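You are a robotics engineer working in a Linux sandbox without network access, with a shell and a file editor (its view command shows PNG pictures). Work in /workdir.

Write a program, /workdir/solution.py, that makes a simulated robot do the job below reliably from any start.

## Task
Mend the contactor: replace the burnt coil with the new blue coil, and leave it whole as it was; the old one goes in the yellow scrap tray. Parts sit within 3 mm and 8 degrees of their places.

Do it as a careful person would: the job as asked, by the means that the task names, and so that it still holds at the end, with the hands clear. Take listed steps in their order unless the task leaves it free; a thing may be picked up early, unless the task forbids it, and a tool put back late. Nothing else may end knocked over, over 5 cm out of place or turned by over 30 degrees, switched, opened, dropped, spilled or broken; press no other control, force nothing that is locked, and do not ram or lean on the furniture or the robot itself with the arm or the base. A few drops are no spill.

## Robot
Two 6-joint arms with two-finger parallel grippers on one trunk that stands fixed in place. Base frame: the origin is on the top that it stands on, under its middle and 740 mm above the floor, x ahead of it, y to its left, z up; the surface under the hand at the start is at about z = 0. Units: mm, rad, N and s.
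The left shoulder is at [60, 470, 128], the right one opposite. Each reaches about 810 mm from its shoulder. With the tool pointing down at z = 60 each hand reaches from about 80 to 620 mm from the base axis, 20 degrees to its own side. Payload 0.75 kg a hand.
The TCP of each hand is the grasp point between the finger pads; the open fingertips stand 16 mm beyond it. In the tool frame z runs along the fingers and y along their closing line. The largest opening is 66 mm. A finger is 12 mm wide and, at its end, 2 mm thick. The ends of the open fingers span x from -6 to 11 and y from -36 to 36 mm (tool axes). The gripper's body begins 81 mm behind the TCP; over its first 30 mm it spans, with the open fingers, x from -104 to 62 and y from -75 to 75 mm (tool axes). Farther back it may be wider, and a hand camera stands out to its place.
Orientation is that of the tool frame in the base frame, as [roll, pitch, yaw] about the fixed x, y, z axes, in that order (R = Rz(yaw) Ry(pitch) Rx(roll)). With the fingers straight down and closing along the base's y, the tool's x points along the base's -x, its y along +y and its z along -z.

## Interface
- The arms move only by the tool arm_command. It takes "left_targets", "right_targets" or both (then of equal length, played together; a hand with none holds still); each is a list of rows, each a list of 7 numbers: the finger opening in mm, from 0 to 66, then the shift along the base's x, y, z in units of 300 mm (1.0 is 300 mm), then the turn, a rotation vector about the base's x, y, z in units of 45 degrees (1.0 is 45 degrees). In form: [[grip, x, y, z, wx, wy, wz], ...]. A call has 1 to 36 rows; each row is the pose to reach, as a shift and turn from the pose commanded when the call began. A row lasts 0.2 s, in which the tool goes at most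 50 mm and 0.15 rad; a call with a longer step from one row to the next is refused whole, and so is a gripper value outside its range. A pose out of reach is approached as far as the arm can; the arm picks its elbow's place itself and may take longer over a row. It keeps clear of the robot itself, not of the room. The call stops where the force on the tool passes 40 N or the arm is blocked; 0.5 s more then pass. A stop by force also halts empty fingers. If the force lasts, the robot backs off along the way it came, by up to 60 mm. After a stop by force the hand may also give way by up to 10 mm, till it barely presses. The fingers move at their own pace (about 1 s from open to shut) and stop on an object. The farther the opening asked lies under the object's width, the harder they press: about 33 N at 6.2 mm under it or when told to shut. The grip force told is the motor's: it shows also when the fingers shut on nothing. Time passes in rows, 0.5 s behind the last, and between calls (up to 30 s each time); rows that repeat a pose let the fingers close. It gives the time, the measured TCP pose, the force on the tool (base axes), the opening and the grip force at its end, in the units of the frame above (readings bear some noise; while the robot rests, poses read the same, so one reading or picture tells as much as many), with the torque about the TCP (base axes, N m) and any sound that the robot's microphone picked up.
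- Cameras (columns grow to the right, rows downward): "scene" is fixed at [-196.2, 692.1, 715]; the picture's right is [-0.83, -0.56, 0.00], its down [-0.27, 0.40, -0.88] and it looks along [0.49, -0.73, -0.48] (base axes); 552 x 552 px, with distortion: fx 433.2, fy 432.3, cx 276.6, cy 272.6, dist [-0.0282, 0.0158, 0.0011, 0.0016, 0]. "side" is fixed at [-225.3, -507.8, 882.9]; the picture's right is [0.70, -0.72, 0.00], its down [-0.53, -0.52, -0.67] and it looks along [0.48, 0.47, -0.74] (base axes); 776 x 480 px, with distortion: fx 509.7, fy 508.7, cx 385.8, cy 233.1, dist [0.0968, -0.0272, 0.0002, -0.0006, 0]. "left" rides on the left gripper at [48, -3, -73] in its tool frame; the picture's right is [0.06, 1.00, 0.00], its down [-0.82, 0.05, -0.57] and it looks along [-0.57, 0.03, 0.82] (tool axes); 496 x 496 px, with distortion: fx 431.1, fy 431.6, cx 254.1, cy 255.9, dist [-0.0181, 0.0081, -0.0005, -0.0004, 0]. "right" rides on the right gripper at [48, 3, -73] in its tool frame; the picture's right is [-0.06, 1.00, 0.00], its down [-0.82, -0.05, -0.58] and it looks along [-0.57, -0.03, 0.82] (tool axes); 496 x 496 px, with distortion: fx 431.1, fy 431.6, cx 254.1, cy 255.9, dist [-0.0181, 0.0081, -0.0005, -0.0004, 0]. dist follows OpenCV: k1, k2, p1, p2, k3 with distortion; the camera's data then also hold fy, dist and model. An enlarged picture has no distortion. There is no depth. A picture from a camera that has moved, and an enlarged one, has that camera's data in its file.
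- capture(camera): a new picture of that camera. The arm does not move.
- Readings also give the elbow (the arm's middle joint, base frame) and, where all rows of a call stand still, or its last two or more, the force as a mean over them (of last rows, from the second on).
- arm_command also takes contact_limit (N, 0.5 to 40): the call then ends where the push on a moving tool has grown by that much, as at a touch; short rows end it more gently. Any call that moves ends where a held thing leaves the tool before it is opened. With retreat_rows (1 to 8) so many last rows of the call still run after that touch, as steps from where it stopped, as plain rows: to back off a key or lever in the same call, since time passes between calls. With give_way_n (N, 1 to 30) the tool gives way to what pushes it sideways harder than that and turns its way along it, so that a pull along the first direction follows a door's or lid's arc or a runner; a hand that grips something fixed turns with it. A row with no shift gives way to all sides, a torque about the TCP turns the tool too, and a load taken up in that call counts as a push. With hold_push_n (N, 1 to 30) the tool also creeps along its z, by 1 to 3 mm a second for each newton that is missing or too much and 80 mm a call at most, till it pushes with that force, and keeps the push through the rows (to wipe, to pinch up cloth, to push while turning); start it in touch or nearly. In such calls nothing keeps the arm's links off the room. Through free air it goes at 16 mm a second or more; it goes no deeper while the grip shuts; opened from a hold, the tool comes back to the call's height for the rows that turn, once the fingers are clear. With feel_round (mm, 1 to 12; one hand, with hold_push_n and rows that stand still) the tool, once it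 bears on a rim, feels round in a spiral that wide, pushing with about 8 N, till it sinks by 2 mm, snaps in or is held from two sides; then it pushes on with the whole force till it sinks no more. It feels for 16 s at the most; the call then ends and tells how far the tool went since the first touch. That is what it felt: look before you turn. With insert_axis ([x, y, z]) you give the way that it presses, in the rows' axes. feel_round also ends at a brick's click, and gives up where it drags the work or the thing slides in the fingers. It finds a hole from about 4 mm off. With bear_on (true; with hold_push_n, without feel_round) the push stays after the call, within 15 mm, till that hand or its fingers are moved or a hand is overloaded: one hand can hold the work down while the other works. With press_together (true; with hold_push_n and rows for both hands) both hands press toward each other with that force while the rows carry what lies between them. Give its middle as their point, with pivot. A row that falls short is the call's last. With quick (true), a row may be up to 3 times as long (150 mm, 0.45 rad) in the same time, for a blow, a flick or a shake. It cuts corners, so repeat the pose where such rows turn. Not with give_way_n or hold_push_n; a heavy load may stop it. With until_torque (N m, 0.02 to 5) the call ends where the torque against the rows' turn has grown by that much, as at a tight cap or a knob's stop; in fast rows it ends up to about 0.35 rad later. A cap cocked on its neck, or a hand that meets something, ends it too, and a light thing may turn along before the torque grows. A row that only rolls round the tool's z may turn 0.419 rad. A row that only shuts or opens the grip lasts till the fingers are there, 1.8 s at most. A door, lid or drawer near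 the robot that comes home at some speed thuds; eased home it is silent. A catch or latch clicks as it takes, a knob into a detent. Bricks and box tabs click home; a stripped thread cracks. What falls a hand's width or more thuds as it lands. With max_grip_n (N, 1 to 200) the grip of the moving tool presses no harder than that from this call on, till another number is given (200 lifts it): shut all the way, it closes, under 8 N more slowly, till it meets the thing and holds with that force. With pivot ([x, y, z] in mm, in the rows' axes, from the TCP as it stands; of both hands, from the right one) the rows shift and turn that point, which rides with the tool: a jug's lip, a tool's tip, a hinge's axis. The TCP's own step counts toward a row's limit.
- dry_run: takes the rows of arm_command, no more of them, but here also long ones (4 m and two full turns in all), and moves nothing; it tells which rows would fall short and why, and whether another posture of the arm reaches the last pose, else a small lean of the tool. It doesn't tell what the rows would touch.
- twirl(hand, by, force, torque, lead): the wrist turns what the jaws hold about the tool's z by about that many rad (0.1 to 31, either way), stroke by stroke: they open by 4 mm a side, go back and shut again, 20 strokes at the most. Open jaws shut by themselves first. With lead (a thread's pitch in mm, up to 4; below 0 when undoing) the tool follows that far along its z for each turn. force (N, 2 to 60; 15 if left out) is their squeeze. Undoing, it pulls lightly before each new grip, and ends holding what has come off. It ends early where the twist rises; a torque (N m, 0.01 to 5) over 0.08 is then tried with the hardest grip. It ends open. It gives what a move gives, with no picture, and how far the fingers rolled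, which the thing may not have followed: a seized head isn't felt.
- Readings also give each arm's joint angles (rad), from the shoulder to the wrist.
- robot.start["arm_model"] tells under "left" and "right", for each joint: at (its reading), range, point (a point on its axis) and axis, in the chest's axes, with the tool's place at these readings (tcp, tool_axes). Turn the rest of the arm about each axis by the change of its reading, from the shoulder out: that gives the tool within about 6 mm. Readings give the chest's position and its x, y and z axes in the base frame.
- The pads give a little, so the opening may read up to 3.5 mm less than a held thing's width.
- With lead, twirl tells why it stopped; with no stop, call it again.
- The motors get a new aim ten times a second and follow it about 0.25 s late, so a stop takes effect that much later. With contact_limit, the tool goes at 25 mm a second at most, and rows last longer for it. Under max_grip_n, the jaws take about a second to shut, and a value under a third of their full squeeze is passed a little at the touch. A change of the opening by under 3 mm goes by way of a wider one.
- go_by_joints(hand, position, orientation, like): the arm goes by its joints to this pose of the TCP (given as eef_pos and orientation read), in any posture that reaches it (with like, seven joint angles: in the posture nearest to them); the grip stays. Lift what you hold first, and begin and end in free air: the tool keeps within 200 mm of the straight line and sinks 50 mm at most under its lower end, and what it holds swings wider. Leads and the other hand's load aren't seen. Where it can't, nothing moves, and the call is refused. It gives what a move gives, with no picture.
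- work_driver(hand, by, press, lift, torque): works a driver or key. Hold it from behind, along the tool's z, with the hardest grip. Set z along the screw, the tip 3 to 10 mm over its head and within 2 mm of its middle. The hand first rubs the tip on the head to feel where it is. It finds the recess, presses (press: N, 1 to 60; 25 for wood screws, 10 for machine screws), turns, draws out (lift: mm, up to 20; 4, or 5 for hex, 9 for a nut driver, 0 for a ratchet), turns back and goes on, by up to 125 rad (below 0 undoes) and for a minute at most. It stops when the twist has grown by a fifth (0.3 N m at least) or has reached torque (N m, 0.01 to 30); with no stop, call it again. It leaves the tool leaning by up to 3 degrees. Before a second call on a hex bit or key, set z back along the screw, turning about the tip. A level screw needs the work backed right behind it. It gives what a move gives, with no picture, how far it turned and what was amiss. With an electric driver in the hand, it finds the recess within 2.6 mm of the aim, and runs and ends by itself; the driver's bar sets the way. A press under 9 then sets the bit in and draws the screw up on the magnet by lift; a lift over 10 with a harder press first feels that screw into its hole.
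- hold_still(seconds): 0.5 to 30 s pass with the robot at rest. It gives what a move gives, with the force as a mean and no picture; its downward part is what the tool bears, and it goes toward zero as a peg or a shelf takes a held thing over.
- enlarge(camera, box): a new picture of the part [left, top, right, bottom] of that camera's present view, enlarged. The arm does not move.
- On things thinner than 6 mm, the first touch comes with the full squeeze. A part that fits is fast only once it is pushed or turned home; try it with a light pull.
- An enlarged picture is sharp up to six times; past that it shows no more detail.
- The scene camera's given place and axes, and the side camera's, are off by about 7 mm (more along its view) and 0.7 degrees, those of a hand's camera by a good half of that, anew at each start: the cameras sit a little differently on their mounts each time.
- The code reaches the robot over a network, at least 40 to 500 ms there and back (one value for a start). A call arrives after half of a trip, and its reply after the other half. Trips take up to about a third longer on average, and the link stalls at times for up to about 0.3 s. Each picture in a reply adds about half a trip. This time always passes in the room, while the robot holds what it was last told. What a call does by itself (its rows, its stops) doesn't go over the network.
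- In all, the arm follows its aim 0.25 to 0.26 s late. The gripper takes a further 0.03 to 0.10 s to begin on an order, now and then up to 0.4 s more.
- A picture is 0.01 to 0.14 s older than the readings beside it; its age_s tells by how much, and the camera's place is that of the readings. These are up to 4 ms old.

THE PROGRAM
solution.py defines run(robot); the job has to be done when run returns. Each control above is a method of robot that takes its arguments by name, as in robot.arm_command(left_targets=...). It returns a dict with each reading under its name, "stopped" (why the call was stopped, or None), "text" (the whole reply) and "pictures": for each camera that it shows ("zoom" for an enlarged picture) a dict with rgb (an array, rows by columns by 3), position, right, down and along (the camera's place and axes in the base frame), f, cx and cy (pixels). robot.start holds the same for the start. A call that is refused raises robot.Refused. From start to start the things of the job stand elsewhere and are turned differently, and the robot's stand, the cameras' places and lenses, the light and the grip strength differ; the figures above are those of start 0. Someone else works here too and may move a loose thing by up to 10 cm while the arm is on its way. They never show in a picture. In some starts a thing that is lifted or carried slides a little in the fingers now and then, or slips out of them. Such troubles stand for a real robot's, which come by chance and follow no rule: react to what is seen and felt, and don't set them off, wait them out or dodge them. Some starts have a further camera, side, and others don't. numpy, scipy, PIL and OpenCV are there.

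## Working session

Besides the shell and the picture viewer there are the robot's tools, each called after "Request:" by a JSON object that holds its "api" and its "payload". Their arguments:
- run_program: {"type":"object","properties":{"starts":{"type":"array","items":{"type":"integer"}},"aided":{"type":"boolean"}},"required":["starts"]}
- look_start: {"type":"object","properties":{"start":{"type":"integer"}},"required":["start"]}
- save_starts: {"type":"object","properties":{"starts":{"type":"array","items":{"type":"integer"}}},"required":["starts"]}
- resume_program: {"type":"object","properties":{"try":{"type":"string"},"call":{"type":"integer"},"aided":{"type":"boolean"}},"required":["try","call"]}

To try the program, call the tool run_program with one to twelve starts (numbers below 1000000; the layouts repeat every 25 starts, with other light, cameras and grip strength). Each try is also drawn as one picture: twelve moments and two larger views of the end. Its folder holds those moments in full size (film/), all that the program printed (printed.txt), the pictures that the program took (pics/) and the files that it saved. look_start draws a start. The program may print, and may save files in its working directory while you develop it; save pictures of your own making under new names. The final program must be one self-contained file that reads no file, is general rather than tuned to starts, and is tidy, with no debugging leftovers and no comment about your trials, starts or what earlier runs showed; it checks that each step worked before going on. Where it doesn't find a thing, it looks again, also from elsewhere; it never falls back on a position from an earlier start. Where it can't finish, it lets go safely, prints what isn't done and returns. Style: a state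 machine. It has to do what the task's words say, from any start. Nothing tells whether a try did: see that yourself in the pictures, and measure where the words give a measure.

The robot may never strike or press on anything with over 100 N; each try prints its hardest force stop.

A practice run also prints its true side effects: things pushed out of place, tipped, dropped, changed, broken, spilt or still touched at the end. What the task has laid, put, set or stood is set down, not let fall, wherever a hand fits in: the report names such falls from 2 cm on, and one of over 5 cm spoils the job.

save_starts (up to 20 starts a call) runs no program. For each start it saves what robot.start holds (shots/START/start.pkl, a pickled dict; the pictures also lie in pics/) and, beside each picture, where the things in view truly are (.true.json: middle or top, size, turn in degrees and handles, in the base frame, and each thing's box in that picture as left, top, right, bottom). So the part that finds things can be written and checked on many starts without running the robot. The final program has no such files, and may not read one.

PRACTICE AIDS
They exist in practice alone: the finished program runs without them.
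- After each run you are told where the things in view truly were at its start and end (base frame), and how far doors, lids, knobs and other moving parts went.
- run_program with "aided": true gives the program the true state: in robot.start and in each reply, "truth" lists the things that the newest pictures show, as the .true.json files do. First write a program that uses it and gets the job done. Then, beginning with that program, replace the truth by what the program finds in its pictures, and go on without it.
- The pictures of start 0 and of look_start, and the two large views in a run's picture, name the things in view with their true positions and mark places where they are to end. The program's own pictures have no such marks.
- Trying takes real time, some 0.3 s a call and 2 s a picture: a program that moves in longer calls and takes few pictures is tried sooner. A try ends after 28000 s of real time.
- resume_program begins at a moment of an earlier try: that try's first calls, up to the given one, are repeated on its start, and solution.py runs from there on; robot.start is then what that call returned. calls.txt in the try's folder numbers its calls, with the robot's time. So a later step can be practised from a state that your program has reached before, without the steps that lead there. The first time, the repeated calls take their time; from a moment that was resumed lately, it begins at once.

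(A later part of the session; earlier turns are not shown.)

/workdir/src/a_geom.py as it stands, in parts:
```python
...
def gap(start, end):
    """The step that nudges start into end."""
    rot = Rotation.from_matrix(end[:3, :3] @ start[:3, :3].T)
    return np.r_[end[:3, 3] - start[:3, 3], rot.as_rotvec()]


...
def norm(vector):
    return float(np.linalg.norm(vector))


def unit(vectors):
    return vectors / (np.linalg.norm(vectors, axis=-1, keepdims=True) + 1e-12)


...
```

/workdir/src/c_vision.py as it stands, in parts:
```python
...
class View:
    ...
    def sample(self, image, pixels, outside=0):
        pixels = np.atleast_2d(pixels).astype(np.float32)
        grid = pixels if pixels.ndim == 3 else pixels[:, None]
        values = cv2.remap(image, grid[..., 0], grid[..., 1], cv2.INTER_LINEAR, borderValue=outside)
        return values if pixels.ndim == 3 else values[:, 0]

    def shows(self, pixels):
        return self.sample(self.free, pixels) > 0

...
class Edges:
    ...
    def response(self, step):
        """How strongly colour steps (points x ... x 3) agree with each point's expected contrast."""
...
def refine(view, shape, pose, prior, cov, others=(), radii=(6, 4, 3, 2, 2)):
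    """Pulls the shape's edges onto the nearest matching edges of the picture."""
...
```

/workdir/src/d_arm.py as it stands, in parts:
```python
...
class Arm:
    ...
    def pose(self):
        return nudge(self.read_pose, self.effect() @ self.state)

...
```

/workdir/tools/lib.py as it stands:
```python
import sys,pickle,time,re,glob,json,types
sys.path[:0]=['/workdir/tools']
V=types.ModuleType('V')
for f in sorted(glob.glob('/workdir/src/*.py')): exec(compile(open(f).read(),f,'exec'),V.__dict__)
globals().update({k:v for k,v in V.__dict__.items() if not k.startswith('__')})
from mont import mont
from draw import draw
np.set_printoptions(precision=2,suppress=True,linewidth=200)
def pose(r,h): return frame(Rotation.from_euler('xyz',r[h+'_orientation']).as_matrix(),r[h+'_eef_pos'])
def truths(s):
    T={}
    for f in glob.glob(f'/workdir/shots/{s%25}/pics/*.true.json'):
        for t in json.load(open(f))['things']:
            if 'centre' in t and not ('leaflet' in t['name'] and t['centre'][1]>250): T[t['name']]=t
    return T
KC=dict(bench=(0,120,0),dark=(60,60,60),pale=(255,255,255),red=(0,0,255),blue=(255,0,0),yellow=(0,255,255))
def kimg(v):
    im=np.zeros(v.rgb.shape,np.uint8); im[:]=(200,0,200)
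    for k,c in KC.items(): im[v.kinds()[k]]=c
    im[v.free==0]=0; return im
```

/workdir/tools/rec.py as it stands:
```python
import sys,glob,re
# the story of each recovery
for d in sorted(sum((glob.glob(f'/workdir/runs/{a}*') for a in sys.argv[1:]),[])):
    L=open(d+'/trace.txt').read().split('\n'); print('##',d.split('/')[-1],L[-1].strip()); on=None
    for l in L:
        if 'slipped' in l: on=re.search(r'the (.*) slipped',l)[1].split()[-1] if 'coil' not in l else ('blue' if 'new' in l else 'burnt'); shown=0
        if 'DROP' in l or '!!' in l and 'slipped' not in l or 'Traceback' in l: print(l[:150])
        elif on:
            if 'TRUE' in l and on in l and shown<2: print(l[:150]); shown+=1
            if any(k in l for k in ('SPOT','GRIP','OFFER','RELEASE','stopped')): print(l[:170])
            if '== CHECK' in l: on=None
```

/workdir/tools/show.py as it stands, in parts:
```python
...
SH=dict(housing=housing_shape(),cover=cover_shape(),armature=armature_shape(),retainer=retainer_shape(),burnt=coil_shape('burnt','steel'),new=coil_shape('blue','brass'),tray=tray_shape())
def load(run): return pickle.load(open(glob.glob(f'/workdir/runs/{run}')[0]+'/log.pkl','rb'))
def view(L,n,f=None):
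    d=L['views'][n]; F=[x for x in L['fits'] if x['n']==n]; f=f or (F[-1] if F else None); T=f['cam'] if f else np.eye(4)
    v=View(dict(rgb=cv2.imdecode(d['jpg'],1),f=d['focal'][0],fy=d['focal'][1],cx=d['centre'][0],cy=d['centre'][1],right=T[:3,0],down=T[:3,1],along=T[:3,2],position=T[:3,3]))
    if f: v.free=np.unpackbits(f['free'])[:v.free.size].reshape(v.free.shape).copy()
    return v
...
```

Request:
{"api": "run_program", "payload": {"starts": [47,50,51,52], "aided": true}}

```text
start 47: the program ran to its end; ended at 361 s after 154 calls; force stops 0; side effects: none; picture: runs/023_start47/film.png
truly, at the start (base frame, mm): new blue coil middle [207.0, 131.0, 13.0], turned -137.0 degrees; white coil retainer middle [250.0, -70.0, 51.0], turned -90.0 degrees; grey arc cover middle [250.0, -70.0, 90.0], turned -90.0 degrees; burnt coil middle [250.0, -70.0, 33.0], turned -90.0 degrees; scrap tray top [223.0, -230.0, 4.0], turned -77.0 degrees; leaflet middle [446.0, -109.0, 133.0], turned -92.0 degrees; clear fuse cover middle [320.0, 210.0, 18.0], turned -90.0 degrees; yellow scrap tray middle [223.0, -230.0, 15.0], turned -77.0 degrees; green fuse middle [220.0, 225.0, 15.0], turned -90.0 degrees; clear fuse cover middle [320.0, 270.0, 18.0], turned -90.0 degrees; red fuse middle [220.0, 271.0, 15.0], turned -90.0 degrees; insulating tape middle [495.0, -400.0, 10.0], turned 90.0 degrees; green fuse middle [220.0, 317.0, 15.0], turned -90.0 degrees; clear fuse cover middle [320.0, 330.0, 18.0], turned -90.0 degrees; marker pen middle [595.0, -470.0, 9.0], turned 115.0 degrees
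truly, at the end (base frame, mm): new blue coil middle [158.0, 50.0, 13.0], turned -90.0 degrees; white coil retainer middle [250.0, -70.0, 51.0], turned -90.0 degrees; red armature middle [251.0, -70.0, 72.0], turned -90.0 degrees; grey arc cover middle [161.0, -58.0, 27.0], turned -85.0 degrees; burnt coil middle [250.0, -70.0, 33.0], turned -90.0 degrees; scrap tray top [223.0, -230.0, 4.0], turned -77.0 degrees; clear fuse cover middle [320.0, 330.0, 18.0], turned -90.0 degrees; green fuse middle [220.0, 317.0, 15.0], turned -90.0 degrees; clear fuse cover middle [320.0, 270.0, 18.0], turned -90.0 degrees; red fuse middle [220.0, 271.0, 15.0], turned -90.0 degrees; clear fuse cover middle [320.0, 210.0, 18.0], turned -90.0 degrees; insulating tape middle [495.0, -400.0, 10.0], turned 90.0 degrees; green fuse middle [220.0, 225.0, 15.0], turned -90.0 degrees; yellow scrap tray middle [223.0, -230.0, 15.0], turned -77.0 degrees; leaflet middle [554.0, 510.0, 133.0], turned -90.0 degrees; leaflet middle [446.0, -109.0, 133.0], turned -92.0 degrees
PARK: the arc cover slipped out of the fingers
GRASP: the fingers did not get the arc cover
GRASP: the fingers did not get the arc cover
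GRASP: the fingers did not get the arc cover
GRASP: the fingers did not get the arc cover
Not done: park the arc cover, park the armature, park the retainer, scrap the burnt coil, fit the new coil, fit the retainer, fit the armature, fit the arc cover

start 50: the program ran to its end; ended at 509 s after 329 calls; force stops 0; side effects: none; picture: runs/023_start50/film.png
truly, at the start (base frame, mm): new blue coil middle [359.0, -128.0, 13.0], turned 43.0 degrees; white coil retainer middle [250.0, -70.0, 51.0], turned -90.0 degrees; grey arc cover middle [250.0, -70.0, 90.0], turned -90.0 degrees; burnt coil middle [250.0, -70.0, 33.0], turned -90.0 degrees; scrap tray top [130.0, -291.0, 4.0], turned -55.0 degrees; clear fuse cover middle [320.0, 330.0, 18.0], turned -90.0 degrees; leaflet middle [554.0, 510.0, 133.0], turned -90.0 degrees; green fuse middle [220.0, 317.0, 15.0], turned -90.0 degrees; clear fuse cover middle [320.0, 270.0, 18.0], turned -90.0 degrees; insulating tape middle [495.0, -400.0, 10.0], turned 90.0 degrees; red fuse middle [220.0, 271.0, 15.0], turned -90.0 degrees; yellow scrap tray middle [130.0, -291.0, 15.0], turned -55.0 degrees; clear fuse cover middle [320.0, 210.0, 18.0], turned -90.0 degrees; green fuse middle [220.0, 225.0, 15.0], turned -90.0 degrees; marker pen middle [595.0, -470.0, 9.0], turned 115.0 degrees
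truly, at the end (base frame, mm): new blue coil middle [250.0, -69.0, 33.0], turned 90.0 degrees; white coil retainer middle [250.0, -70.0, 51.0], turned -89.0 degrees; red armature middle [250.0, -69.0, 72.0], turned -90.0 degrees; grey arc cover middle [250.0, -70.0, 90.0], turned -90.0 degrees; burnt coil middle [129.0, -291.0, 17.0], turned -85.0 degrees; scrap tray top [130.0, -291.0, 4.0], turned -55.0 degrees; clear fuse cover middle [320.0, 330.0, 18.0], turned -90.0 degrees; green fuse middle [220.0, 317.0, 15.0], turned -90.0 degrees; clear fuse cover middle [320.0, 270.0, 18.0], turned -90.0 degrees; red fuse middle [220.0, 271.0, 15.0], turned -90.0 degrees; clear fuse cover middle [320.0, 210.0, 18.0], turned -90.0 degrees; green fuse middle [220.0, 225.0, 15.0], turned -90.0 degrees; insulating tape middle [495.0, -400.0, 10.0], turned 90.0 degrees; leaflet middle [554.0, 510.0, 133.0], turned -90.0 degrees; yellow scrap tray middle [130.0, -291.0, 15.0], turned -55.0 degrees; marker pen middle [595.0, -470.0, 9.0], turned 115.0 degrees
PARK: the arc cover slipped out of the fingers
LIFT: the retainer slipped out of the fingers
LIFT: the retainer slipped out of the fingers
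The contactor is mended and the burnt coil lies in the scrap tray.

start 51: the program ran to its end; ended at 302 s after 115 calls; force stops 2, the hardest at 50 N; side effects: none; picture: runs/023_start51/film.png
truly, at the start (base frame, mm): new blue coil middle [109.0, 4.0, 13.0], turned -176.0 degrees; white coil retainer middle [250.0, -70.0, 51.0], turned -90.0 degrees; red armature middle [250.0, -70.0, 72.0], turned -90.0 degrees; grey arc cover middle [250.0, -70.0, 90.0], turned -90.0 degrees; burnt coil middle [250.0, -70.0, 33.0], turned -90.0 degrees; scrap tray top [200.0, -255.0, 4.0], turned -92.0 degrees; leaflet middle [516.0, -31.0, 133.0], turned -82.0 degrees; clear fuse cover middle [320.0, 210.0, 18.0], turned -90.0 degrees; green fuse middle [220.0, 225.0, 15.0], turned -90.0 degrees; clear fuse cover middle [320.0, 270.0, 18.0], turned -90.0 degrees; red fuse middle [220.0, 271.0, 15.0], turned -90.0 degrees; yellow scrap tray middle [200.0, -255.0, 15.0], turned -92.0 degrees; green fuse middle [220.0, 317.0, 15.0], turned -90.0 degrees; clear fuse cover middle [320.0, 330.0, 18.0], turned -90.0 degrees; insulating tape middle [495.0, -400.0, 10.0], turned 90.0 degrees
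truly, at the end (base frame, mm): new blue coil middle [109.0, 4.0, 13.0], turned -176.0 degrees; white coil retainer middle [250.0, -70.0, 51.0], turned -90.0 degrees; red armature middle [248.0, -71.0, 75.0], turned -90.0 degrees; grey arc cover middle [311.0, -40.0, 29.0], turned -81.0 degrees; burnt coil middle [250.0, -70.0, 33.0], turned -90.0 degrees; scrap tray top [200.0, -255.0, 4.0], turned -92.0 degrees; clear fuse cover middle [320.0, 330.0, 18.0], turned -90.0 degrees; clear fuse cover middle [320.0, 270.0, 18.0], turned -90.0 degrees; green fuse middle [220.0, 317.0, 15.0], turned -90.0 degrees; red fuse middle [220.0, 271.0, 15.0], turned -90.0 degrees; clear fuse cover middle [320.0, 210.0, 18.0], turned -90.0 degrees; yellow scrap tray middle [200.0, -255.0, 15.0], turned -92.0 degrees; green fuse middle [220.0, 225.0, 15.0], turned -90.0 degrees; leaflet middle [554.0, 510.0, 133.0], turned -90.0 degrees; insulating tape middle [495.0, -400.0, 10.0], turned 90.0 degrees; marker pen middle [595.0, -470.0, 9.0], turned 115.0 degrees
PARK: the arc cover slipped out of the fingers
FIND: no hand can reach the arc cover
GRASP: the right arm was stopped: stopped in row 1 (right hand): the force on the tool passed its limit at 40 N (the readings are from after the stop); the commanded pose is now the measured one
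GRASP: the left arm was stopped: stopped in row 1 (left hand): the force on the tool passed its limit at 50 N (the readings are from after the stop); the commanded pose is now the measured one
FIND: no hand can reach the arc cover
Not done: park the arc cover, park the armature, park the retainer, scrap the burnt coil, fit the new coil, fit the retainer, fit the armature, fit the arc cover

start 52: the program ran to its end; ended at 663 s after 454 calls; force stops 0; side effects: none; picture: runs/023_start52/film.png
truly, at the start (base frame, mm): new blue coil middle [236.0, 95.0, 13.0], turned -149.0 degrees; white coil retainer middle [250.0, -70.0, 51.0], turned -90.0 degrees; red armature middle [250.0, -70.0, 72.0], turned -90.0 degrees; grey arc cover middle [250.0, -70.0, 90.0], turned -90.0 degrees; burnt coil middle [250.0, -70.0, 33.0], turned -90.0 degrees; scrap tray top [202.0, -289.0, 4.0], turned -69.0 degrees; leaflet middle [476.0, -80.0, 133.0], turned -94.0 degrees; yellow scrap tray middle [202.0, -289.0, 15.0], turned -69.0 degrees; clear fuse cover middle [320.0, 210.0, 18.0], turned -90.0 degrees; green fuse middle [220.0, 225.0, 15.0], turned -90.0 degrees; clear fuse cover middle [320.0, 270.0, 18.0], turned -90.0 degrees; red fuse middle [220.0, 271.0, 15.0], turned -90.0 degrees; green fuse middle [220.0, 317.0, 15.0], turned -90.0 degrees; clear fuse cover middle [320.0, 330.0, 18.0], turned -90.0 degrees; insulating tape middle [495.0, -400.0, 10.0], turned 90.0 degrees
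truly, at the end (base frame, mm): new blue coil middle [250.0, -70.0, 33.0], turned 89.0 degrees; white coil retainer middle [250.0, -70.0, 51.0], turned -90.0 degrees; grey arc cover middle [250.0, -70.0, 90.0], turned -90.0 degrees; burnt coil middle [204.0, -291.0, 17.0], turned -98.0 degrees; scrap tray top [202.0, -289.0, 4.0], turned -69.0 degrees; clear fuse cover middle [320.0, 330.0, 18.0], turned -90.0 degrees; clear fuse cover middle [320.0, 270.0, 18.0], turned -90.0 degrees; green fuse middle [220.0, 317.0, 15.0], turned -90.0 degrees; red fuse middle [220.0, 271.0, 15.0], turned -90.0 degrees; yellow scrap tray middle [202.0, -289.0, 15.0], turned -69.0 degrees; insulating tape middle [495.0, -400.0, 10.0], turned 90.0 degrees; clear fuse cover middle [320.0, 210.0, 18.0], turned -90.0 degrees; leaflet middle [554.0, 510.0, 133.0], turned -90.0 degrees; green fuse middle [220.0, 225.0, 15.0], turned -90.0 degrees; marker pen middle [595.0, -470.0, 9.0], turned 115.0 degrees; leaflet middle [476.0, -80.0, 133.0], turned -94.0 degrees
PARK: the arc cover slipped out of the fingers
GRASP: the fingers did not get the retainer
PARK: the retainer slipped out of the fingers
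CHECK: the burnt coil is not where it was put
FIT: the new coil slipped out of the fingers
OFFER: the new coil slipped out of the fingers
FIT: the retainer slipped out of the fingers
The contactor is mended and the burnt coil lies in the scrap tray.
```

```bash
cd /workdir && python tools/rec.py 023
```

```text
## 023_start47 360.7 cpu 151 pictures 39
  89.7 DROP nasty arc cover (168.2 -85.2 146.6 y-85.7 t38.8)
 101.3       TRUE grey arc cover [178.0, -57.0, 27.0] -85.0 90
 101.3   SPOT v19 arc cover no 13s
 116.2   SPOT v20 arc cover (177.7 -56.6 21.5 y-85.5 t90.5) 14s
 116.2   GRIP left across [0. 0. 1.] along [0. 1. 0.] at [  2.9 -10.   12. ] clear 3 spare 28
 153.5 !! Setback('the fingers did not get the arc cover')
 167.8       TRUE grey arc cover [173.0, -57.0, 27.0] -84.0 90
 167.8   SPOT v24 arc cover no 20s
 190.6   SPOT v25 arc cover (173.1 -59.6 25.8 y-84.7 t90.0) 16s
 190.6   GRIP right across [ 0.  0. -1.] along [-0.  1.  0.] at [ -3. -10.  12.] clear 4 spare 56
 220.5 !! Setback('the fingers did not get the arc cover')
 227.8   SPOT v29 arc cover no 19s
 248.2   SPOT v30 arc cover (169.1 -60.4 27.6 y-84.6 t89.0) 16s
 248.2   GRIP left across [0. 0. 1.] along [0. 1. 0.] at [ -9. -10.  12.] clear 6 spare 37
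 286.6 !! Setback('the fingers did not get the arc cover')
 300.9   SPOT v34 arc cover no 16s
 319.4   SPOT v35 arc cover (165.2 -60.4 25.2 y-83.9 t90.0) 10s
 319.4   GRIP left across [0. 0. 1.] along [-0.  1.  0.] at [  3. -10.  12.] clear 12 spare 26
 349.8 !! Setback('the fingers did not get the arc cover')
## 023_start50 508.9 cpu 100 pictures 103
  45.0 DROP nasty arc cover (207.9 -60.7 154.7 y-81.2 t56.9)
  57.2       TRUE grey arc cover [124.0, 20.0, 12.0] -33.0 180
  57.2   SPOT v16 arc cover (124.4 17.7 11.9 y-33.6 t179.9) 16s
  57.2   GRIP left across [ 0. -1.  0.] along [0. 0. 1.] at [3. 0. 2.] clear 18 spare 22
  91.3       TRUE grey arc cover [123.0, 21.0, 29.0] -33.0 179
  91.3 == OFFER arc cover
 121.8 == RELEASE arc cover
 202.2 DROP retainer (251.6 -72.4 58.3 y-90.3 t0.7)
 209.4   SPOT v36 retainer (251.0 -73.3 51.6 y-90.5 t0.4) 13s
 209.4   GRIP right across [ 0. -1.  0.] along [ 0.  0. -1.] at [-3.  0. 18.] clear 3 spare 113
 233.5       TRUE white coil retainer [250.0, -70.0, 62.0] -90.0 0
 239.8       TRUE white coil retainer [170.0, 51.0, 41.0] -90.0 0
 332.2 DROP nasty retainer (156.0 60.5 163.1 y-99.1 t53.3)
 344.5       TRUE white coil retainer [67.0, 92.0, 5.0] -65.0 0
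 344.5   SPOT v64 retainer no 6s
 352.4   SPOT v65 retainer (68.7 87.8 8.7 y-65.2 t1.3) 8s
 352.4   GRIP left across [0. 1. 0.] along [ 0.2  0.  -1. ] at [-0.   0.  19.3] clear 86 spare 2
 379.8       TRUE white coil retainer [68.0, 93.0, 29.0] -65.0 0
 395.4   GRIP right across [ 0. -1.  0.] along [ 0.  0. -1.] at [-3.  0. 18.] clear 27 spare 40
## 023_start51 302.0 cpu 173 pictures 35
  41.5 DROP nasty arc cover (347.9 -64.4 108.6 y-94.1 t46.0)
  52.9       TRUE grey arc cover [311.0, -40.0, 29.0] -81.0 108
  52.9   SPOT v13 arc cover no 13s
  67.9   SPOT v14 arc cover no 15s
  85.9   SPOT v16 arc cover (420.7 38.4 32.6 y-81.4 t92.6) 12s
  85.9 !! Setback('no hand can reach the arc cover')
 105.6   SPOT v17 arc cover no 11s
 119.5   SPOT v18 arc cover no 13s
 136.5   SPOT v20 arc cover no 8s
 152.0   SPOT v22 arc cover no 0s
 156.4   SPOT v23 arc cover (307.1 -41.4 29.8 y-81.1 t70.0) 15s
 156.4   GRIP right across [ 0.  0. -1.] along [-0.  1.  0.] at [ -3. -10.  12.] clear -6 spare 86
 189.2  r #78 cmd n1 g36 (294.6 -46.0 80.1 y-83.3 t20.5) o34.0 F [ 1.1 -1.9  0.8]  stopped in row 1 (right hand): the force on the tool passed its limit at 40 N (the read
 189.2 !! Setback('the right arm was stopped: stopped in row 1 (right hand): the force on the tool passed its limit at 40 N (the readings are from aft
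 196.4   SPOT v28 arc cover no 18s
 216.2   SPOT v29 arc cover (312.4 -39.0 27.1 y-80.5 t107.9) 11s
 216.2   GRIP left across [ 0.  0. -1.] along [ 0.4 -0.9  0. ] at [-2.1 12.2 12. ] clear -4 spare 79
 245.8  l #97 cmd n1 g36 (282.1 -11.8 104.3 y90.4 t29.6) o35.6 F [ 0.9 -2.3  1.4]  stopped in row 1 (left hand): the force on the tool passed its limit at 50 N (the readi
 245.8 !! Setback('the left arm was stopped: stopped in row 1 (left hand): the force on the tool passed its limit at 50 N (the readings are from after
 259.0   SPOT v31 arc cover no 12s
 273.1   SPOT v32 arc cover no 10s
 285.9   SPOT v34 arc cover (441.4 -150.0 32.4 y-81.4 t106.8) 8s
 285.9 !! Setback('no hand can reach the arc cover')
## 023_start52 662.6 cpu 150 pictures 134
  94.4 DROP arc cover (84.0 -175.2 57.1 y-90.4 t2.0)
 102.6       TRUE grey arc cover [148.0, -134.0, 12.0] -92.0 0
 102.6   SPOT v19 arc cover (137.7 -133.1 11.5 y-91.7 t0.7) 17s
 102.6   GRIP right across [ 0. -1.  0.] along [-0.  0. -1.] at [-3.  0. 22.] clear 4 spare 71
 131.6       TRUE grey arc cover [148.0, -134.0, 36.0] -92.0 1
 190.9 !! Setback('the fingers did not get the retainer')
 207.3 DROP retainer (240.1 -66.7 101.4 y-90.0 t0.4)
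 215.4       TRUE white coil retainer [250.0, -70.0, 51.0] -90.0 0
 215.4   SPOT v39 retainer (239.4 -70.4 54.3 y-90.1 t0.3) 11s
 215.4   GRIP right across [ 0. -1.  0.] along [ 0.  0. -1.] at [-3.  0. 18.] clear 5 spare 105
 237.8       TRUE white coil retainer [249.0, -72.0, 63.0] -90.0 1
 291.1 !! Setback('the burnt coil is not where it was put')
 352.7 DROP nasty new coil (133.0 67.2 143.0 y-98.0 t37.4)
 364.5       TRUE new blue coil [125.0, 165.0, 22.0] -8.0 90
 364.5   SPOT v69 new coil (114.7 170.4 18.4 y-7.9 t91.3) 8s
 364.5   GRIP left across [ 0.  0. -1.] along [ 0. -1.  0.] at [ 3.  15.5 13. ] clear 99 spare 80
 393.2       TRUE new blue coil [125.0, 167.0, 44.0] -8.0 90
 393.2 == OFFER new coil
 402.0  l #266 swing (122.5 -43.9 255.9 y-129.9 t66.9) [1.1 0.2 0.  1.7 1.3 0.9 1.5] stopped (left hand): the held thing left the tool; the commanded pose is now the meas
 418.3       TRUE new blue coil [111.0, 84.0, 13.0] 12.0 0
 418.3   SPOT v74 new coil (101.0 87.7 11.1 y-167.1 t0.7) 8s
 418.3   GRIP right across [ 0. -1.  0.] along [ 0.  0. -1.] at [-3.2  0.  28.5] clear 43 spare 13
 441.1       TRUE new blue coil [111.0, 82.0, 29.0] 12.0 1
 488.5 DROP nasty retainer (284.4 -184.4 153.9 y-87.3 t40.6)
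 500.9       TRUE white coil retainer [344.0, -183.0, 5.0] -93.0 0
 500.9   SPOT v95 retainer (334.5 -181.0 4.1 y-92.7 t5.6) 12s
 500.9   GRIP right across [1. 0. 0.] along [ 0.   0.1 -1. ] at [ 0.  -4.8 18.5] clear 16 spare 11
 528.4       TRUE white coil retainer [342.0, -185.0, 24.0] -93.0 1
 544.6   GRIP right across [ 0. -1.  0.] along [ 0.  0. -1.] at [-3.  0. 18.] clear 24 spare 5
```

```bash
cd /workdir && awk '$1>=176 && $1<=200' runs/023_start52/trace.txt | cut -c1-170; echo ...; awk '$1>=278 && $1<=300' runs/023_start52/trace.txt | cut -c1-170; echo ...; awk '$1>=388 && $1<=404' runs/023_start52/trace.txt | cut -c1-200
```

```text
 176.7  r #110 cmd n4 g46 (60.7 -195.6 51.1 y-89.7 t0.8) o46.6 F [-0.4  0.1 -2.3]   
 177.9  r #111 cmd n2 g66 (60.5 -195.5 51.8 y-89.6 t0.6) o65.9 F [ 0.  -0.3 -2.8]   
 177.9 == CHECK armature
 178.7  r #112 cmd n1 g66 (60.1 -195.8 61.7 y-89.7 t0.6) o65.9 F [-0.6  0.2 -2.9]   
 179.9  r #113 cmd n3 g66 (60.7 -232.2 91.3 y-89.4 t0.3) o65.9 F [ 0.7  4.4 -0.8]   
 179.9       TRUE red armature [71.0, -201.0, 12.0] -91.0 0
 179.9    v31 housing 0.79/74 (240.4 -68.5 0.3 y-89.9 t0.0) d 0.8 0.1 m0
 179.9    v31 armature 0.97/257 (61.7 -199.0 -0.2 y-90.2 t0.0) d 0.2 0.2 m0
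 179.9 == AIM retainer
 179.9 == FIND retainer
 183.0  r #115 cmd n9 g66 (234.7 -93.0 124.2 y-89.4 t1.7) o65.9 F [-2.6 -4.7 -1.2]   
 183.8  r #116 cmd n1 g66 (241.3 -94.6 128.7 y-89.7 t0.2) o65.9 F [-0.2 -1.5 -2.8]   
 183.8    v32 housing 0.90/472 (239.5 -68.2 0.2 y-89.7 t0.1) d 0.4 0.1 m0
 183.8    v32 retainer 0.87/140 (239.7 -68.3 46.5 y-89.5 t0.0) d 0.6 0.3 m1
 183.8 == GRASP retainer
 185.7  r #118 cmd n4 g66 (239.6 -66.6 84.5 y-89.7 t0.7) o65.9 F [-1.3 -3.8  0.7]   
 185.7    v33 housing 0.93/364 (240.2 -68.1 0.4 y-89.8 t0.1) d 0.5 0.1 m1
 185.7    v33 retainer 0.90/140 (239.8 -68.3 46.2 y-89.8 t0.0) d 0.4 0.1 m0
 187.9  r #120 cmd n5 g66 (240.0 -63.8 66.0 y-89.7 t0.4) o65.9 F [1.3 1.  1.5] cont=20  
 188.7  r #121 cmd n1 g66 (239.5 -65.4 62.7 y-89.7 t0.3) o65.9 F [0.2 1.5 1.3]   
 188.7    v34 housing 0.90/351 (240.0 -67.9 0.1 y-89.8 t0.0) d 0.3 0.1 m0
 188.7    v34 retainer 0.88/140 (239.7 -68.1 45.9 y-89.8 t0.1) d 0.2 0.1 m0
 190.9  r #123 cmd n2 g0 (239.5 -66.1 60.8 y-89.6 t0.3) o43.2 F [-1.3 -1.9  1.3]   
 190.9 !! Setback('the fingers did not get the retainer')
 190.9 == RECOVER retainer
 191.9  l #124 cmd n2 g66 (310.2 400.5 230.1 y179.6 t0.0) o65.9 F [ 3.2 -0.3  1.8]   
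 193.4  r #125 cmd n2 g66 (240.0 -66.3 60.8 y-90.0 t0.4) o66.0 F [-0.5 -0.4  0.2]   
 194.8  r #126 cmd n4 g66 (240.9 -64.7 90.1 y-89.8 t0.6) o66.0 F [-0.4  0.2 -2.6]   
 194.8 == AIM retainer
 194.8 == FIND retainer
 196.1  r #127 cmd n3 g66 (241.0 -64.4 116.3 y-89.7 t0.6) o66.0 F [ 0.6  1.2 -2.5]   
 197.3  r #128 cmd n3 g66 (240.4 -92.8 131.7 y-89.5 t0.2) o66.0 F [2.9 5.3 0.6]   
 197.3    v35 housing 0.88/482 (240.0 -67.9 0.0 y-89.8 t0.1) d 0.2 0.1 m0
 197.3    v35 retainer 0.81/140 (239.5 -68.2 46.4 y-89.8 t0.0) d 0.6 0.0 m0
 197.3 == GRASP retainer
 199.3  r #130 cmd n4 g66 (238.9 -69.8 86.8 y-90.0 t0.1) o66.0 F [-2.5 -5.1 -0.1]   
...
 278.1  r #185 cmd n12 g0 (190.4 -282.5 91.6 y-99.4 t1.3) o43.7 F [ 1.4  3.1 -1.2]   
 279.1  r #186 cmd n2 g0 (193.7 -284.9 79.5 y-98.7 t1.9) o43.7 F [-0.1  0.3  0.4]   
 279.1       TRUE burnt coil [203.0, -290.0, 67.0] -99.0 2
 279.1    v52 burnt 0.73/139 (193.3 -288.3 51.5 y-98.5 t1.0) d 0.7 1.0 m0
 279.1    v52 housing 0.76/170 (240.4 -68.0 -0.5 y-89.9 t0.0) d 0.6 0.1 m0
 280.9  r #188 cmd n1 g0 (192.7 -285.5 67.7 y-98.5 t1.1) o43.7 F [-0.5  0.9 -0.2]   
 280.9       TRUE burnt coil [203.0, -291.0, 54.0] -99.0 1
 280.9    v53 burnt 0.80/139 (192.3 -288.6 40.4 y-98.9 t0.5) d 0.8 0.8 m0
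 280.9    v53 housing 0.77/136 (239.7 -67.8 0.2 y-89.8 t0.0) d 0.4 0.1 m0
 283.7  r #190 cmd n6 g0 (193.9 -286.0 39.9 y-98.6 t1.2) o43.7 F [0.6 0.1 0.3] cont=16  
 285.9  r #191 cmd n8 g0 (194.3 -286.3 32.7 y-98.5 t1.2) o43.7 F [0.4 1.8 1.2] hold=3  
 287.2  r #192 cmd n2 g58 (193.9 -286.7 31.5 y-98.5 t1.4) o58.5 F [0.4 0.3 1.3]   
 288.6  r #193 cmd n4 g58 (193.8 -285.1 63.9 y-98.5 t1.4) o58.5 F [ 0.4  0.1 -3.1]   
 289.8  r #194 cmd n2 g66 (193.8 -284.8 64.4 y-98.3 t1.2) o65.9 F [ 0.  -0.9 -2.2]   
 289.8 == CHECK burnt coil
 291.1  r #195 cmd n3 g66 (188.2 -321.0 93.3 y-98.1 t0.5) o65.9 F [ 3.3  3.2 -0.6]   
 291.1       TRUE burnt coil [203.0, -291.0, 17.0] -99.0 0
 291.1    v54 housing 0.74/191 (240.4 -67.9 -0.5 y-89.9 t0.1) d 0.6 0.1 m0
 291.1    v54 burnt 0.55/142 (193.7 -289.2 3.0 y-98.8 t0.1) d 1.0 0.1 m1
 291.1 !! Setback('the burnt coil is not where it was put')
 291.1 == RECOVER burnt coil
 292.8  l #197 cmd n2 g66 (310.0 398.8 227.6 y179.9 t0.2) o65.9 F [-2.3  0.2 -2.1]   
 293.8  r #198 cmd n2 g66 (187.8 -321.4 93.2 y-98.0 t0.6) o65.9 F [ 1.8  2.5 -0.3]   
 295.2  r #199 cmd n4 g66 (188.2 -322.1 124.9 y-97.7 t0.7) o65.9 F [ 0.4  1.2 -3.4]   
 296.3  r #200 cmd n2 g66 (186.7 -338.2 149.7 y-97.5 t0.4) o65.9 F [-0.4 -0.2 -3.2]   
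 296.3    v55 housing 0.76/348 (240.2 -67.7 -0.2 y-89.9 t0.0) d 0.2 0.0 m0
 296.3    v55 burnt 0.83/8 (241.5 -67.8 20.3 y-92.5 t0.8) d 1.5 2.8 m0
 296.3    v55 burnt 0.66/16 (239.7 -67.8 29.7 y-88.8 t1.2) d 0.4 1.7 m0
 296.3    v55 burnt 0.72/14 (239.6 -67.8 34.5 y-91.1 t1.2) d 0.7 1.7 m0
 296.3    v55 burnt 1.00/3 (241.9 -67.9 45.4 y-92.4 t0.8) d 1.9 2.6 m0
 296.3    v55 burnt 0.94/6 (241.4 -68.3 49.3 y-92.0 t2.9) d 1.6 3.6 m0
 296.3    v55 burnt 0.82/6 (240.5 -67.8 55.1 y-90.9 t0.3) d 0.5 1.1 m0
 296.3    v55 burnt 0.73/6 (239.2 -67.8 59.8 y-91.5 t0.5) d 0.9 1.7 m0
 296.3    v55 burnt 0.92/140 (195.2 -287.6 -1.5 y80.9 t1.6) d 2.5 3.3 m0
 296.3    v55 burnt 0.80/141 (195.9 -285.7 -4.0 y-99.5 t3.3) d 6.2 16.7 m4
 296.3    v55 burnt 0.94/110 (194.6 -287.4 23.9 y81.7 t179.3) d 3.0 3.6 m0
 296.3    v55 burnt 0.91/110 (194.7 -286.9 22.7 y-98.5 t178.4) d 2.5 17.2 m3
 296.3    v55 burnt 0.80/167 (197.9 -289.4 -0.4 y-99.3 t8.8) d 6.7 16.4 m4
 296.3    v55 burnt 0.80/140 (196.0 -285.4 -5.2 y80.4 t2.6) d 6.9 6.2 m2
 296.3    v55 burnt 0.81/132 (194.3 -287.4 25.0 y80.9 t171.4) d 1.8 16.5 m3
 296.3    v55 burnt 0.71/140 (193.3 -288.2 1.9 y-98.0 t2.0) d 10.0 23.7 m10
 296.3    v55 burnt 0.64/87 (204.1 -302.3 39.8 y106.0 t63.8) d 4.2 11.8 m2
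 296.3    v55 burnt 0.91/110 (194.6 -287.5 24.0 y82.1 t178.7) d 3.3 14.1 m2
 296.3    v55 burnt 0.87/128 (194.7 -286.3 24.7 y81.6 t175.0) d 9.8 18.8 m7
 296.3   SPOT v55 burnt coil (194.8 -287.6 11.5 y-99.1 t1.6) 12s
 296.3 == AIM burnt coil
...
 388.4  l #257 cmd n7 g66 (121.1 167.5 39.3 y171.6 t1.2) o65.9 F [-0.2  0.4  2. ] cont=20  
 389.3  l #258 cmd n1 g66 (120.9 168.0 36.4 y172.0 t1.5) o65.9 F [-0.5  0.   2.2]   
 389.3    v72 new 1.00/71 (118.7 181.4 21.8 y-7.8 t90.0) d 0.8 1.1 m0
 391.6  l #260 cmd n2 g0 (120.6 168.1 35.4 y172.2 t1.4) o22.7 F [ 0.2 -0.8  9.5]   
 391.6 == LIFT new coil
 393.2  l #261 cmd n5 g0 (120.4 170.7 57.8 y172.2 t2.0) o22.7 F [-0.9 -0.8 -4.4]   
 393.2       TRUE new blue coil [125.0, 167.0, 44.0] -8.0 90
 393.2    v73 new 0.99/48 (118.9 184.2 43.7 y-7.7 t90.8) d 0.6 1.1 m1
 393.2 == OFFER new coil
 395.2  l #263 cmd n3 g0 (120.7 169.8 80.6 y172.5 t2.0) o22.7 F [-0.8 -0.1 -4.1]   
 398.1  l #264 cmd n11 g0 (203.5 253.9 242.8 y124.3 t3.0) o22.7 F [-0.1  0.3 -4.2]   
 398.9  l #265 cmd n1 g0 (200.1 259.5 243.2 y122.9 t0.6) o22.7 F [ 1.6 -2.7  0.8]   
 402.0  l #266 swing (122.5 -43.9 255.9 y-129.9 t66.9) [1.1 0.2 0.  1.7 1.3 0.9 1.5] stopped (left hand): the held thing left the tool; the commanded pose is now the measured one
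 402.0 !! Setback('the new coil slipped out of the fingers')
 402.0 == RECOVER new coil
 403.0  r #267 cmd n2 g66 (310.7 -400.0 231.0 y179.9 t0.5) o66.0 F [3.1 1.2 2.3]   
```

```bash
cd /workdir && awk '$1>=156 && $1<=190' runs/023_start51/trace.txt | grep -v housing | cut -c1-150 | tail -22; awk '$1>=217 && $1<=246' runs/023_start51/trace.txt | grep -v housing | cut -c1-150 | tail -12; cd tools; python show.py 4 0.9 023_start51 13:cover 14:cover 16:cover 23:cover 25:cover 29:cover 30:cover 023_start52 54:burnt
```

```text
 156.4   GRIP right across [ 0.  0. -1.] along [-0.  1.  0.] at [ -3. -10.  12.] clear -6 spare 86
 176.0  r #64 cmd n12 g66 (281.0 -75.0 135.9 y-80.8 t21.1) o66.2 F [2.1 4.9 0.2]   
 176.8  r #65 cmd n1 g66 (288.0 -73.4 131.1 y-81.3 t20.0) o66.2 F [-2.3 -2.8 -0.5]   
 176.8    v24 cover 0.80/195 (294.4 -42.8 22.0 y-81.3 t70.6) d 4.1 0.6 m0
 176.8 == GRASP arc cover
 178.7  r #67 cmd n3 g66 (268.9 -43.5 125.8 y-81.5 t19.5) o66.2 F [-1.  -4.2 -0.5]   
 180.1  r #68 cmd n2 g36 (268.7 -42.5 126.0 y-81.4 t19.4) o36.1 F [-1.4 -3.  -1.3]   
 181.5  r #69 cmd n4 g36 (291.6 -38.6 90.9 y-81.4 t20.7) o35.6 F [-1.3 -2.8 15.6]   
 182.5  r #70 cmd n2 g36 (292.4 -38.7 89.5 y-81.7 t20.8) o34.6 F [ 2.  -1.5 20.8]   
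 182.5       TRUE red armature [249.0, -70.0, 74.0] -90.0 18
 182.5    v25 cover 0.77/104 (294.2 -44.0 23.3 y-80.9 t70.3) d 1.9 0.6 m1
 184.1  r #72 cmd n1 g36 (293.5 -38.9 86.9 y-81.8 t20.7) o33.9 F [ 5.   2.8 25.5]   
 184.9  r #73 cmd n1 g36 (293.6 -39.8 84.8 y-81.7 t20.6) o33.1 F [ 9.6  3.4 26.2]   
 184.9       TRUE red armature [249.0, -71.0, 74.0] -90.0 29
 184.9    v26 cover 0.78/107 (294.4 -44.7 23.8 y-80.8 t69.8) d 1.0 0.6 m0
 186.5  r #75 cmd n1 g36 (293.8 -41.2 79.4 y-82.7 t20.3) o32.4 F [17.3 18.  23.7]   
 187.3  r #76 cmd n1 g36 (293.7 -43.3 79.4 y-83.0 t20.6) o31.7 F [20.4 24.1 20.7]   
 187.3       TRUE red armature [248.0, -71.0, 75.0] -90.0 47
 187.3    v27 cover 0.79/108 (294.2 -45.2 23.9 y-80.6 t70.0) d 0.6 0.6 m0
 189.2  r #78 cmd n1 g36 (294.6 -46.0 80.1 y-83.3 t20.5) o34.0 F [ 1.1 -1.9  0.8]  stopped in row 1 (right hand): the force on the tool passed its lim
 189.2 !! Setback('the right arm was stopped: stopped in row 1 (right hand): the force on the tool passed its limit at 40 N (the readings are from aft
 189.2 == RECOVER arc cover
 233.4  r #89 cmd n1 g66 (309.5 -400.9 231.1 y179.7 t0.5) o65.8 F [3.6 0.7 2.4]   stops so far: 1, the hardest at 40 N
 237.6  l #90 cmd n18 g66 (282.8 19.0 121.2 y91.9 t28.2) o65.9 F [-1.3  3.8 -0.6]   stops so far: 1, the hardest at 40 N
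 238.4  l #91 cmd n1 g66 (285.6 9.2 134.0 y91.7 t30.0) o65.9 F [-1.9  4.2 -1.7]   stops so far: 1, the hardest at 40 N
 239.2  l #92 cmd n1 g66 (285.9 11.2 130.4 y91.5 t30.0) o65.9 F [ 1.5 -2.3  1.2]   stops so far: 1, the hardest at 40 N
 239.2    v30 cover 0.75/315 (321.1 -38.0 31.0 y-80.1 t108.0) d 2.7 0.4 m0
 239.2 == GRASP arc cover
 242.3  l #94 cmd n3 g66 (272.2 0.9 122.3 y92.0 t29.2) o65.9 F [-1.7  4.1  0.1]   stops so far: 1, the hardest at 40 N
 243.7  l #95 cmd n2 g36 (272.8 -0.1 122.9 y92.0 t29.5) o35.9 F [-1.5  3.2 -0.6]   stops so far: 1, the hardest at 40 N
 244.9  l #96 cmd n3 g36 (281.2 -10.0 103.5 y90.9 t29.6) o36.6 F [-13.5  29.5  17.4]   stops so far: 1, the hardest at 40 N
 245.8  l #97 cmd n1 g36 (282.1 -11.8 104.3 y90.4 t29.6) o35.6 F [ 0.9 -2.3  1.4]  stopped in row 1 (left hand): the force on the tool passed its limi
 245.8 !! Setback('the left arm was stopped: stopped in row 1 (left hand): the force on the tool passed its limit at 50 N (the readings are from after
 245.8 == RECOVER arc cover
```

View /workdir/view/a.png

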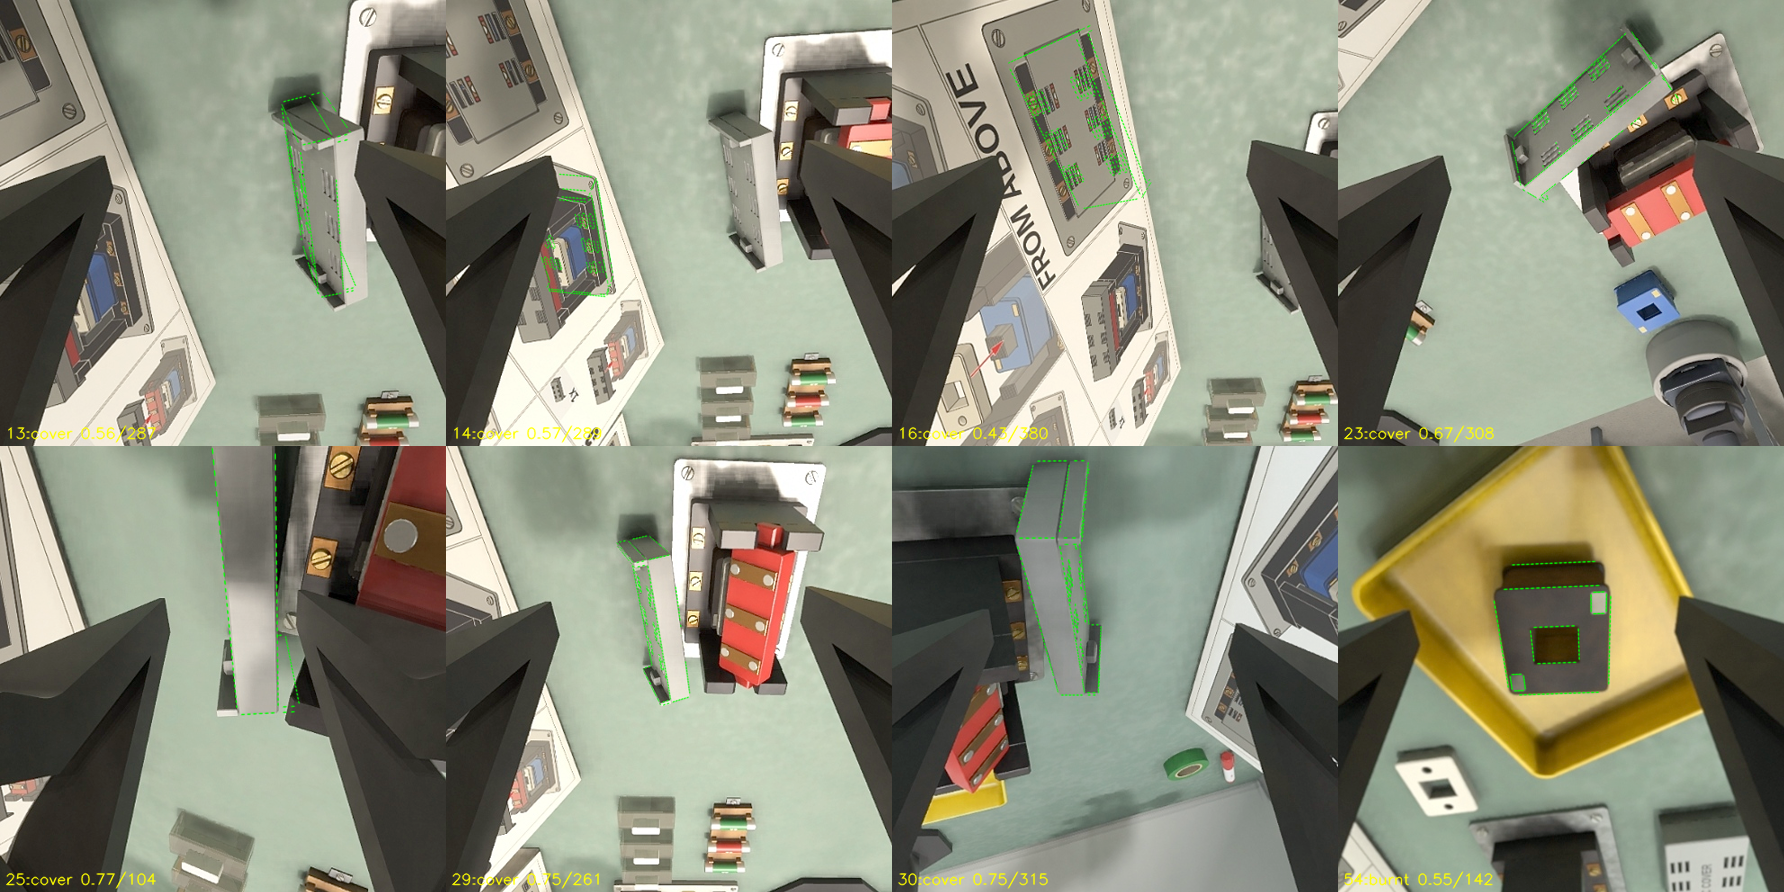

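```bash
cd /workdir/tools && cat > t10.py <<'E'
from show import *
import collections
old=V.edge_offsets
def new(view, edges, pixels, normals, radius):
    span = np.arange(-radius - 1.5, radius + 1.6, 0.5)
    along = np.c_[normals[:, 1], -normals[:, 0]]
    grid = pixels[:, None] + span[:, None] * normals[:, None]
    profile = sum(view.sample(view.colour, grid + side * along[:, None]) for side in (-1.2, 0, 1.2)) / 3
    strength = edges.response(profile[:, 4:] - profile[:, :-4]) * view.shows(grid)[:, 2:-2]
    slope = strength * (np.exp(profile[:, 4:, 0]) + np.exp(profile[:, :-4, 0]))
    before, here, after = slope[:, :-2], slope[:, 1:-1], slope[:, 2:]
    peak = (here > before) & (here >= after) & (strength[:, 1:-1] > 0.02)
    offsets = span[3:-3] + 0.25 * (before - after) / np.minimum(before - 2 * here + after, -1e-6) * peak
    clear = peak * strength[:, 1:-1] / (strength[:, 1:-1] + 0.12)
    rows, best = np.arange(len(pixels)), (clear * np.exp(-(offsets / radius) ** 2)).argmax(1)
    return offsets[rows, best], clear[rows, best]
R=collections.defaultdict(list)
for run in sys.argv[1:]:
    L=load(run); cnt=collections.Counter(f['n'] for f in L['fits'])
    for f in L['fits']:
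        if f['name'] not in SH or f['count']<60 or f['sup']<0.5 or cnt[f['n']]>4: continue
        v=view(L,f['n'],f); oth=[(SH[n],p) for n,p in f['others'] if n in SH]; o=[]
        for fn in (old,new):
            V.edge_offsets=fn
            g=V.refine(v,SH[f['name']],f['pose'],f['prior'],f['cov'],oth); o+=[g.support,norm(gap(f['prior'],g.pose)[:3]),(g.pose[:3,3]-f['prior'][:3,3])@unit(f['prior'][:3,3]-v.eye)]
        R[run,f['name']].append(o)
for k,a in R.items():
    a=np.array(a); print(k,len(a),'sup %.2f -> %.2f  min %.2f -> %.2f  dist %.2f -> %.2f depth %.2f -> %.2f'%(a[:,0].mean(),a[:,3].mean(),a[:,0].min(),a[:,3].min(),a[:,1].mean(),a[:,4].mean(),a[:,2].mean(),a[:,5].mean()))
E
OMP_NUM_THREADS=1 python t10.py 023_start52 022_start49 023_start50
```

```text
('023_start52', 'housing') 78 sup 0.86 -> 0.87  min 0.61 -> 0.69  dist 0.54 -> 0.55 depth -0.07 -> -0.13
('023_start52', 'tray') 4 sup 0.80 -> 0.79  min 0.54 -> 0.49  dist 4.38 -> 4.68 depth 1.27 -> 1.62
('023_start52', 'new') 30 sup 0.86 -> 0.88  min 0.63 -> 0.76  dist 1.12 -> 1.11 depth -0.22 -> -0.20
('023_start52', 'cover') 22 sup 0.87 -> 0.87  min 0.81 -> 0.79  dist 0.55 -> 0.59 depth 0.36 -> 0.38
('023_start52', 'armature') 17 sup 0.80 -> 0.84  min 0.70 -> 0.74  dist 0.56 -> 0.50 depth -0.07 -> -0.05
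('023_start52', 'retainer') 33 sup 0.84 -> 0.83  min 0.70 -> 0.68  dist 0.81 -> 1.00 depth 0.29 -> 0.75
('023_start52', 'burnt') 14 sup 0.81 -> 0.84  min 0.69 -> 0.72  dist 0.81 -> 0.80 depth -0.19 -> -0.38
('022_start49', 'housing') 53 sup 0.91 -> 0.91  min 0.69 -> 0.74  dist 0.58 -> 0.61 depth -0.09 -> -0.11
('022_start49', 'tray') 3 sup 0.98 -> 0.99  min 0.96 -> 0.96  dist 15.51 -> 15.65 depth -0.94 -> -0.85
('022_start49', 'new') 17 sup 0.91 -> 0.90  min 0.74 -> 0.75  dist 0.73 -> 0.73 depth -0.00 -> -0.03
('022_start49', 'cover') 19 sup 0.87 -> 0.83  min 0.80 -> 0.77  dist 0.25 -> 0.28 depth 0.11 -> 0.10
('022_start49', 'armature') 20 sup 0.87 -> 0.89  min 0.76 -> 0.79  dist 0.57 -> 0.56 depth -0.03 -> -0.04
('022_start49', 'retainer') 16 sup 0.86 -> 0.81  min 0.74 -> 0.62  dist 0.35 -> 0.47 depth 0.01 -> 0.30
('022_start49', 'burnt') 8 sup 0.90 -> 0.86  min 0.83 -> 0.81  dist 0.51 -> 0.45 depth 0.17 -> 0.22
('023_start50', 'housing') 56 sup 0.92 -> 0.90  min 0.65 -> 0.76  dist 0.78 -> 0.80 depth -0.09 -> -0.16
('023_start50', 'tray') 2 sup 0.95 -> 0.97  min 0.91 -> 0.95  dist 4.68 -> 4.38 depth -0.39 -> -0.26
('023_start50', 'new') 11 sup 0.91 -> 0.91  min 0.82 -> 0.85  dist 0.66 -> 0.63 depth 0.19 -> 0.19
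('023_start50', 'cover') 25 sup 0.84 -> 0.81  min 0.70 -> 0.68  dist 0.48 -> 0.52 depth 0.05 -> 0.04
('023_start50', 'armature') 16 sup 0.89 -> 0.91  min 0.80 -> 0.84  dist 0.63 -> 0.59 depth -0.23 -> -0.15
('023_start50', 'retainer') 28 sup 0.85 -> 0.81  min 0.72 -> 0.68  dist 0.83 -> 0.96 depth 0.34 -> 0.60
('023_start50', 'burnt') 7 sup 0.86 -> 0.86  min 0.62 -> 0.79  dist 0.70 -> 0.70 depth 0.35 -> 0.35
```

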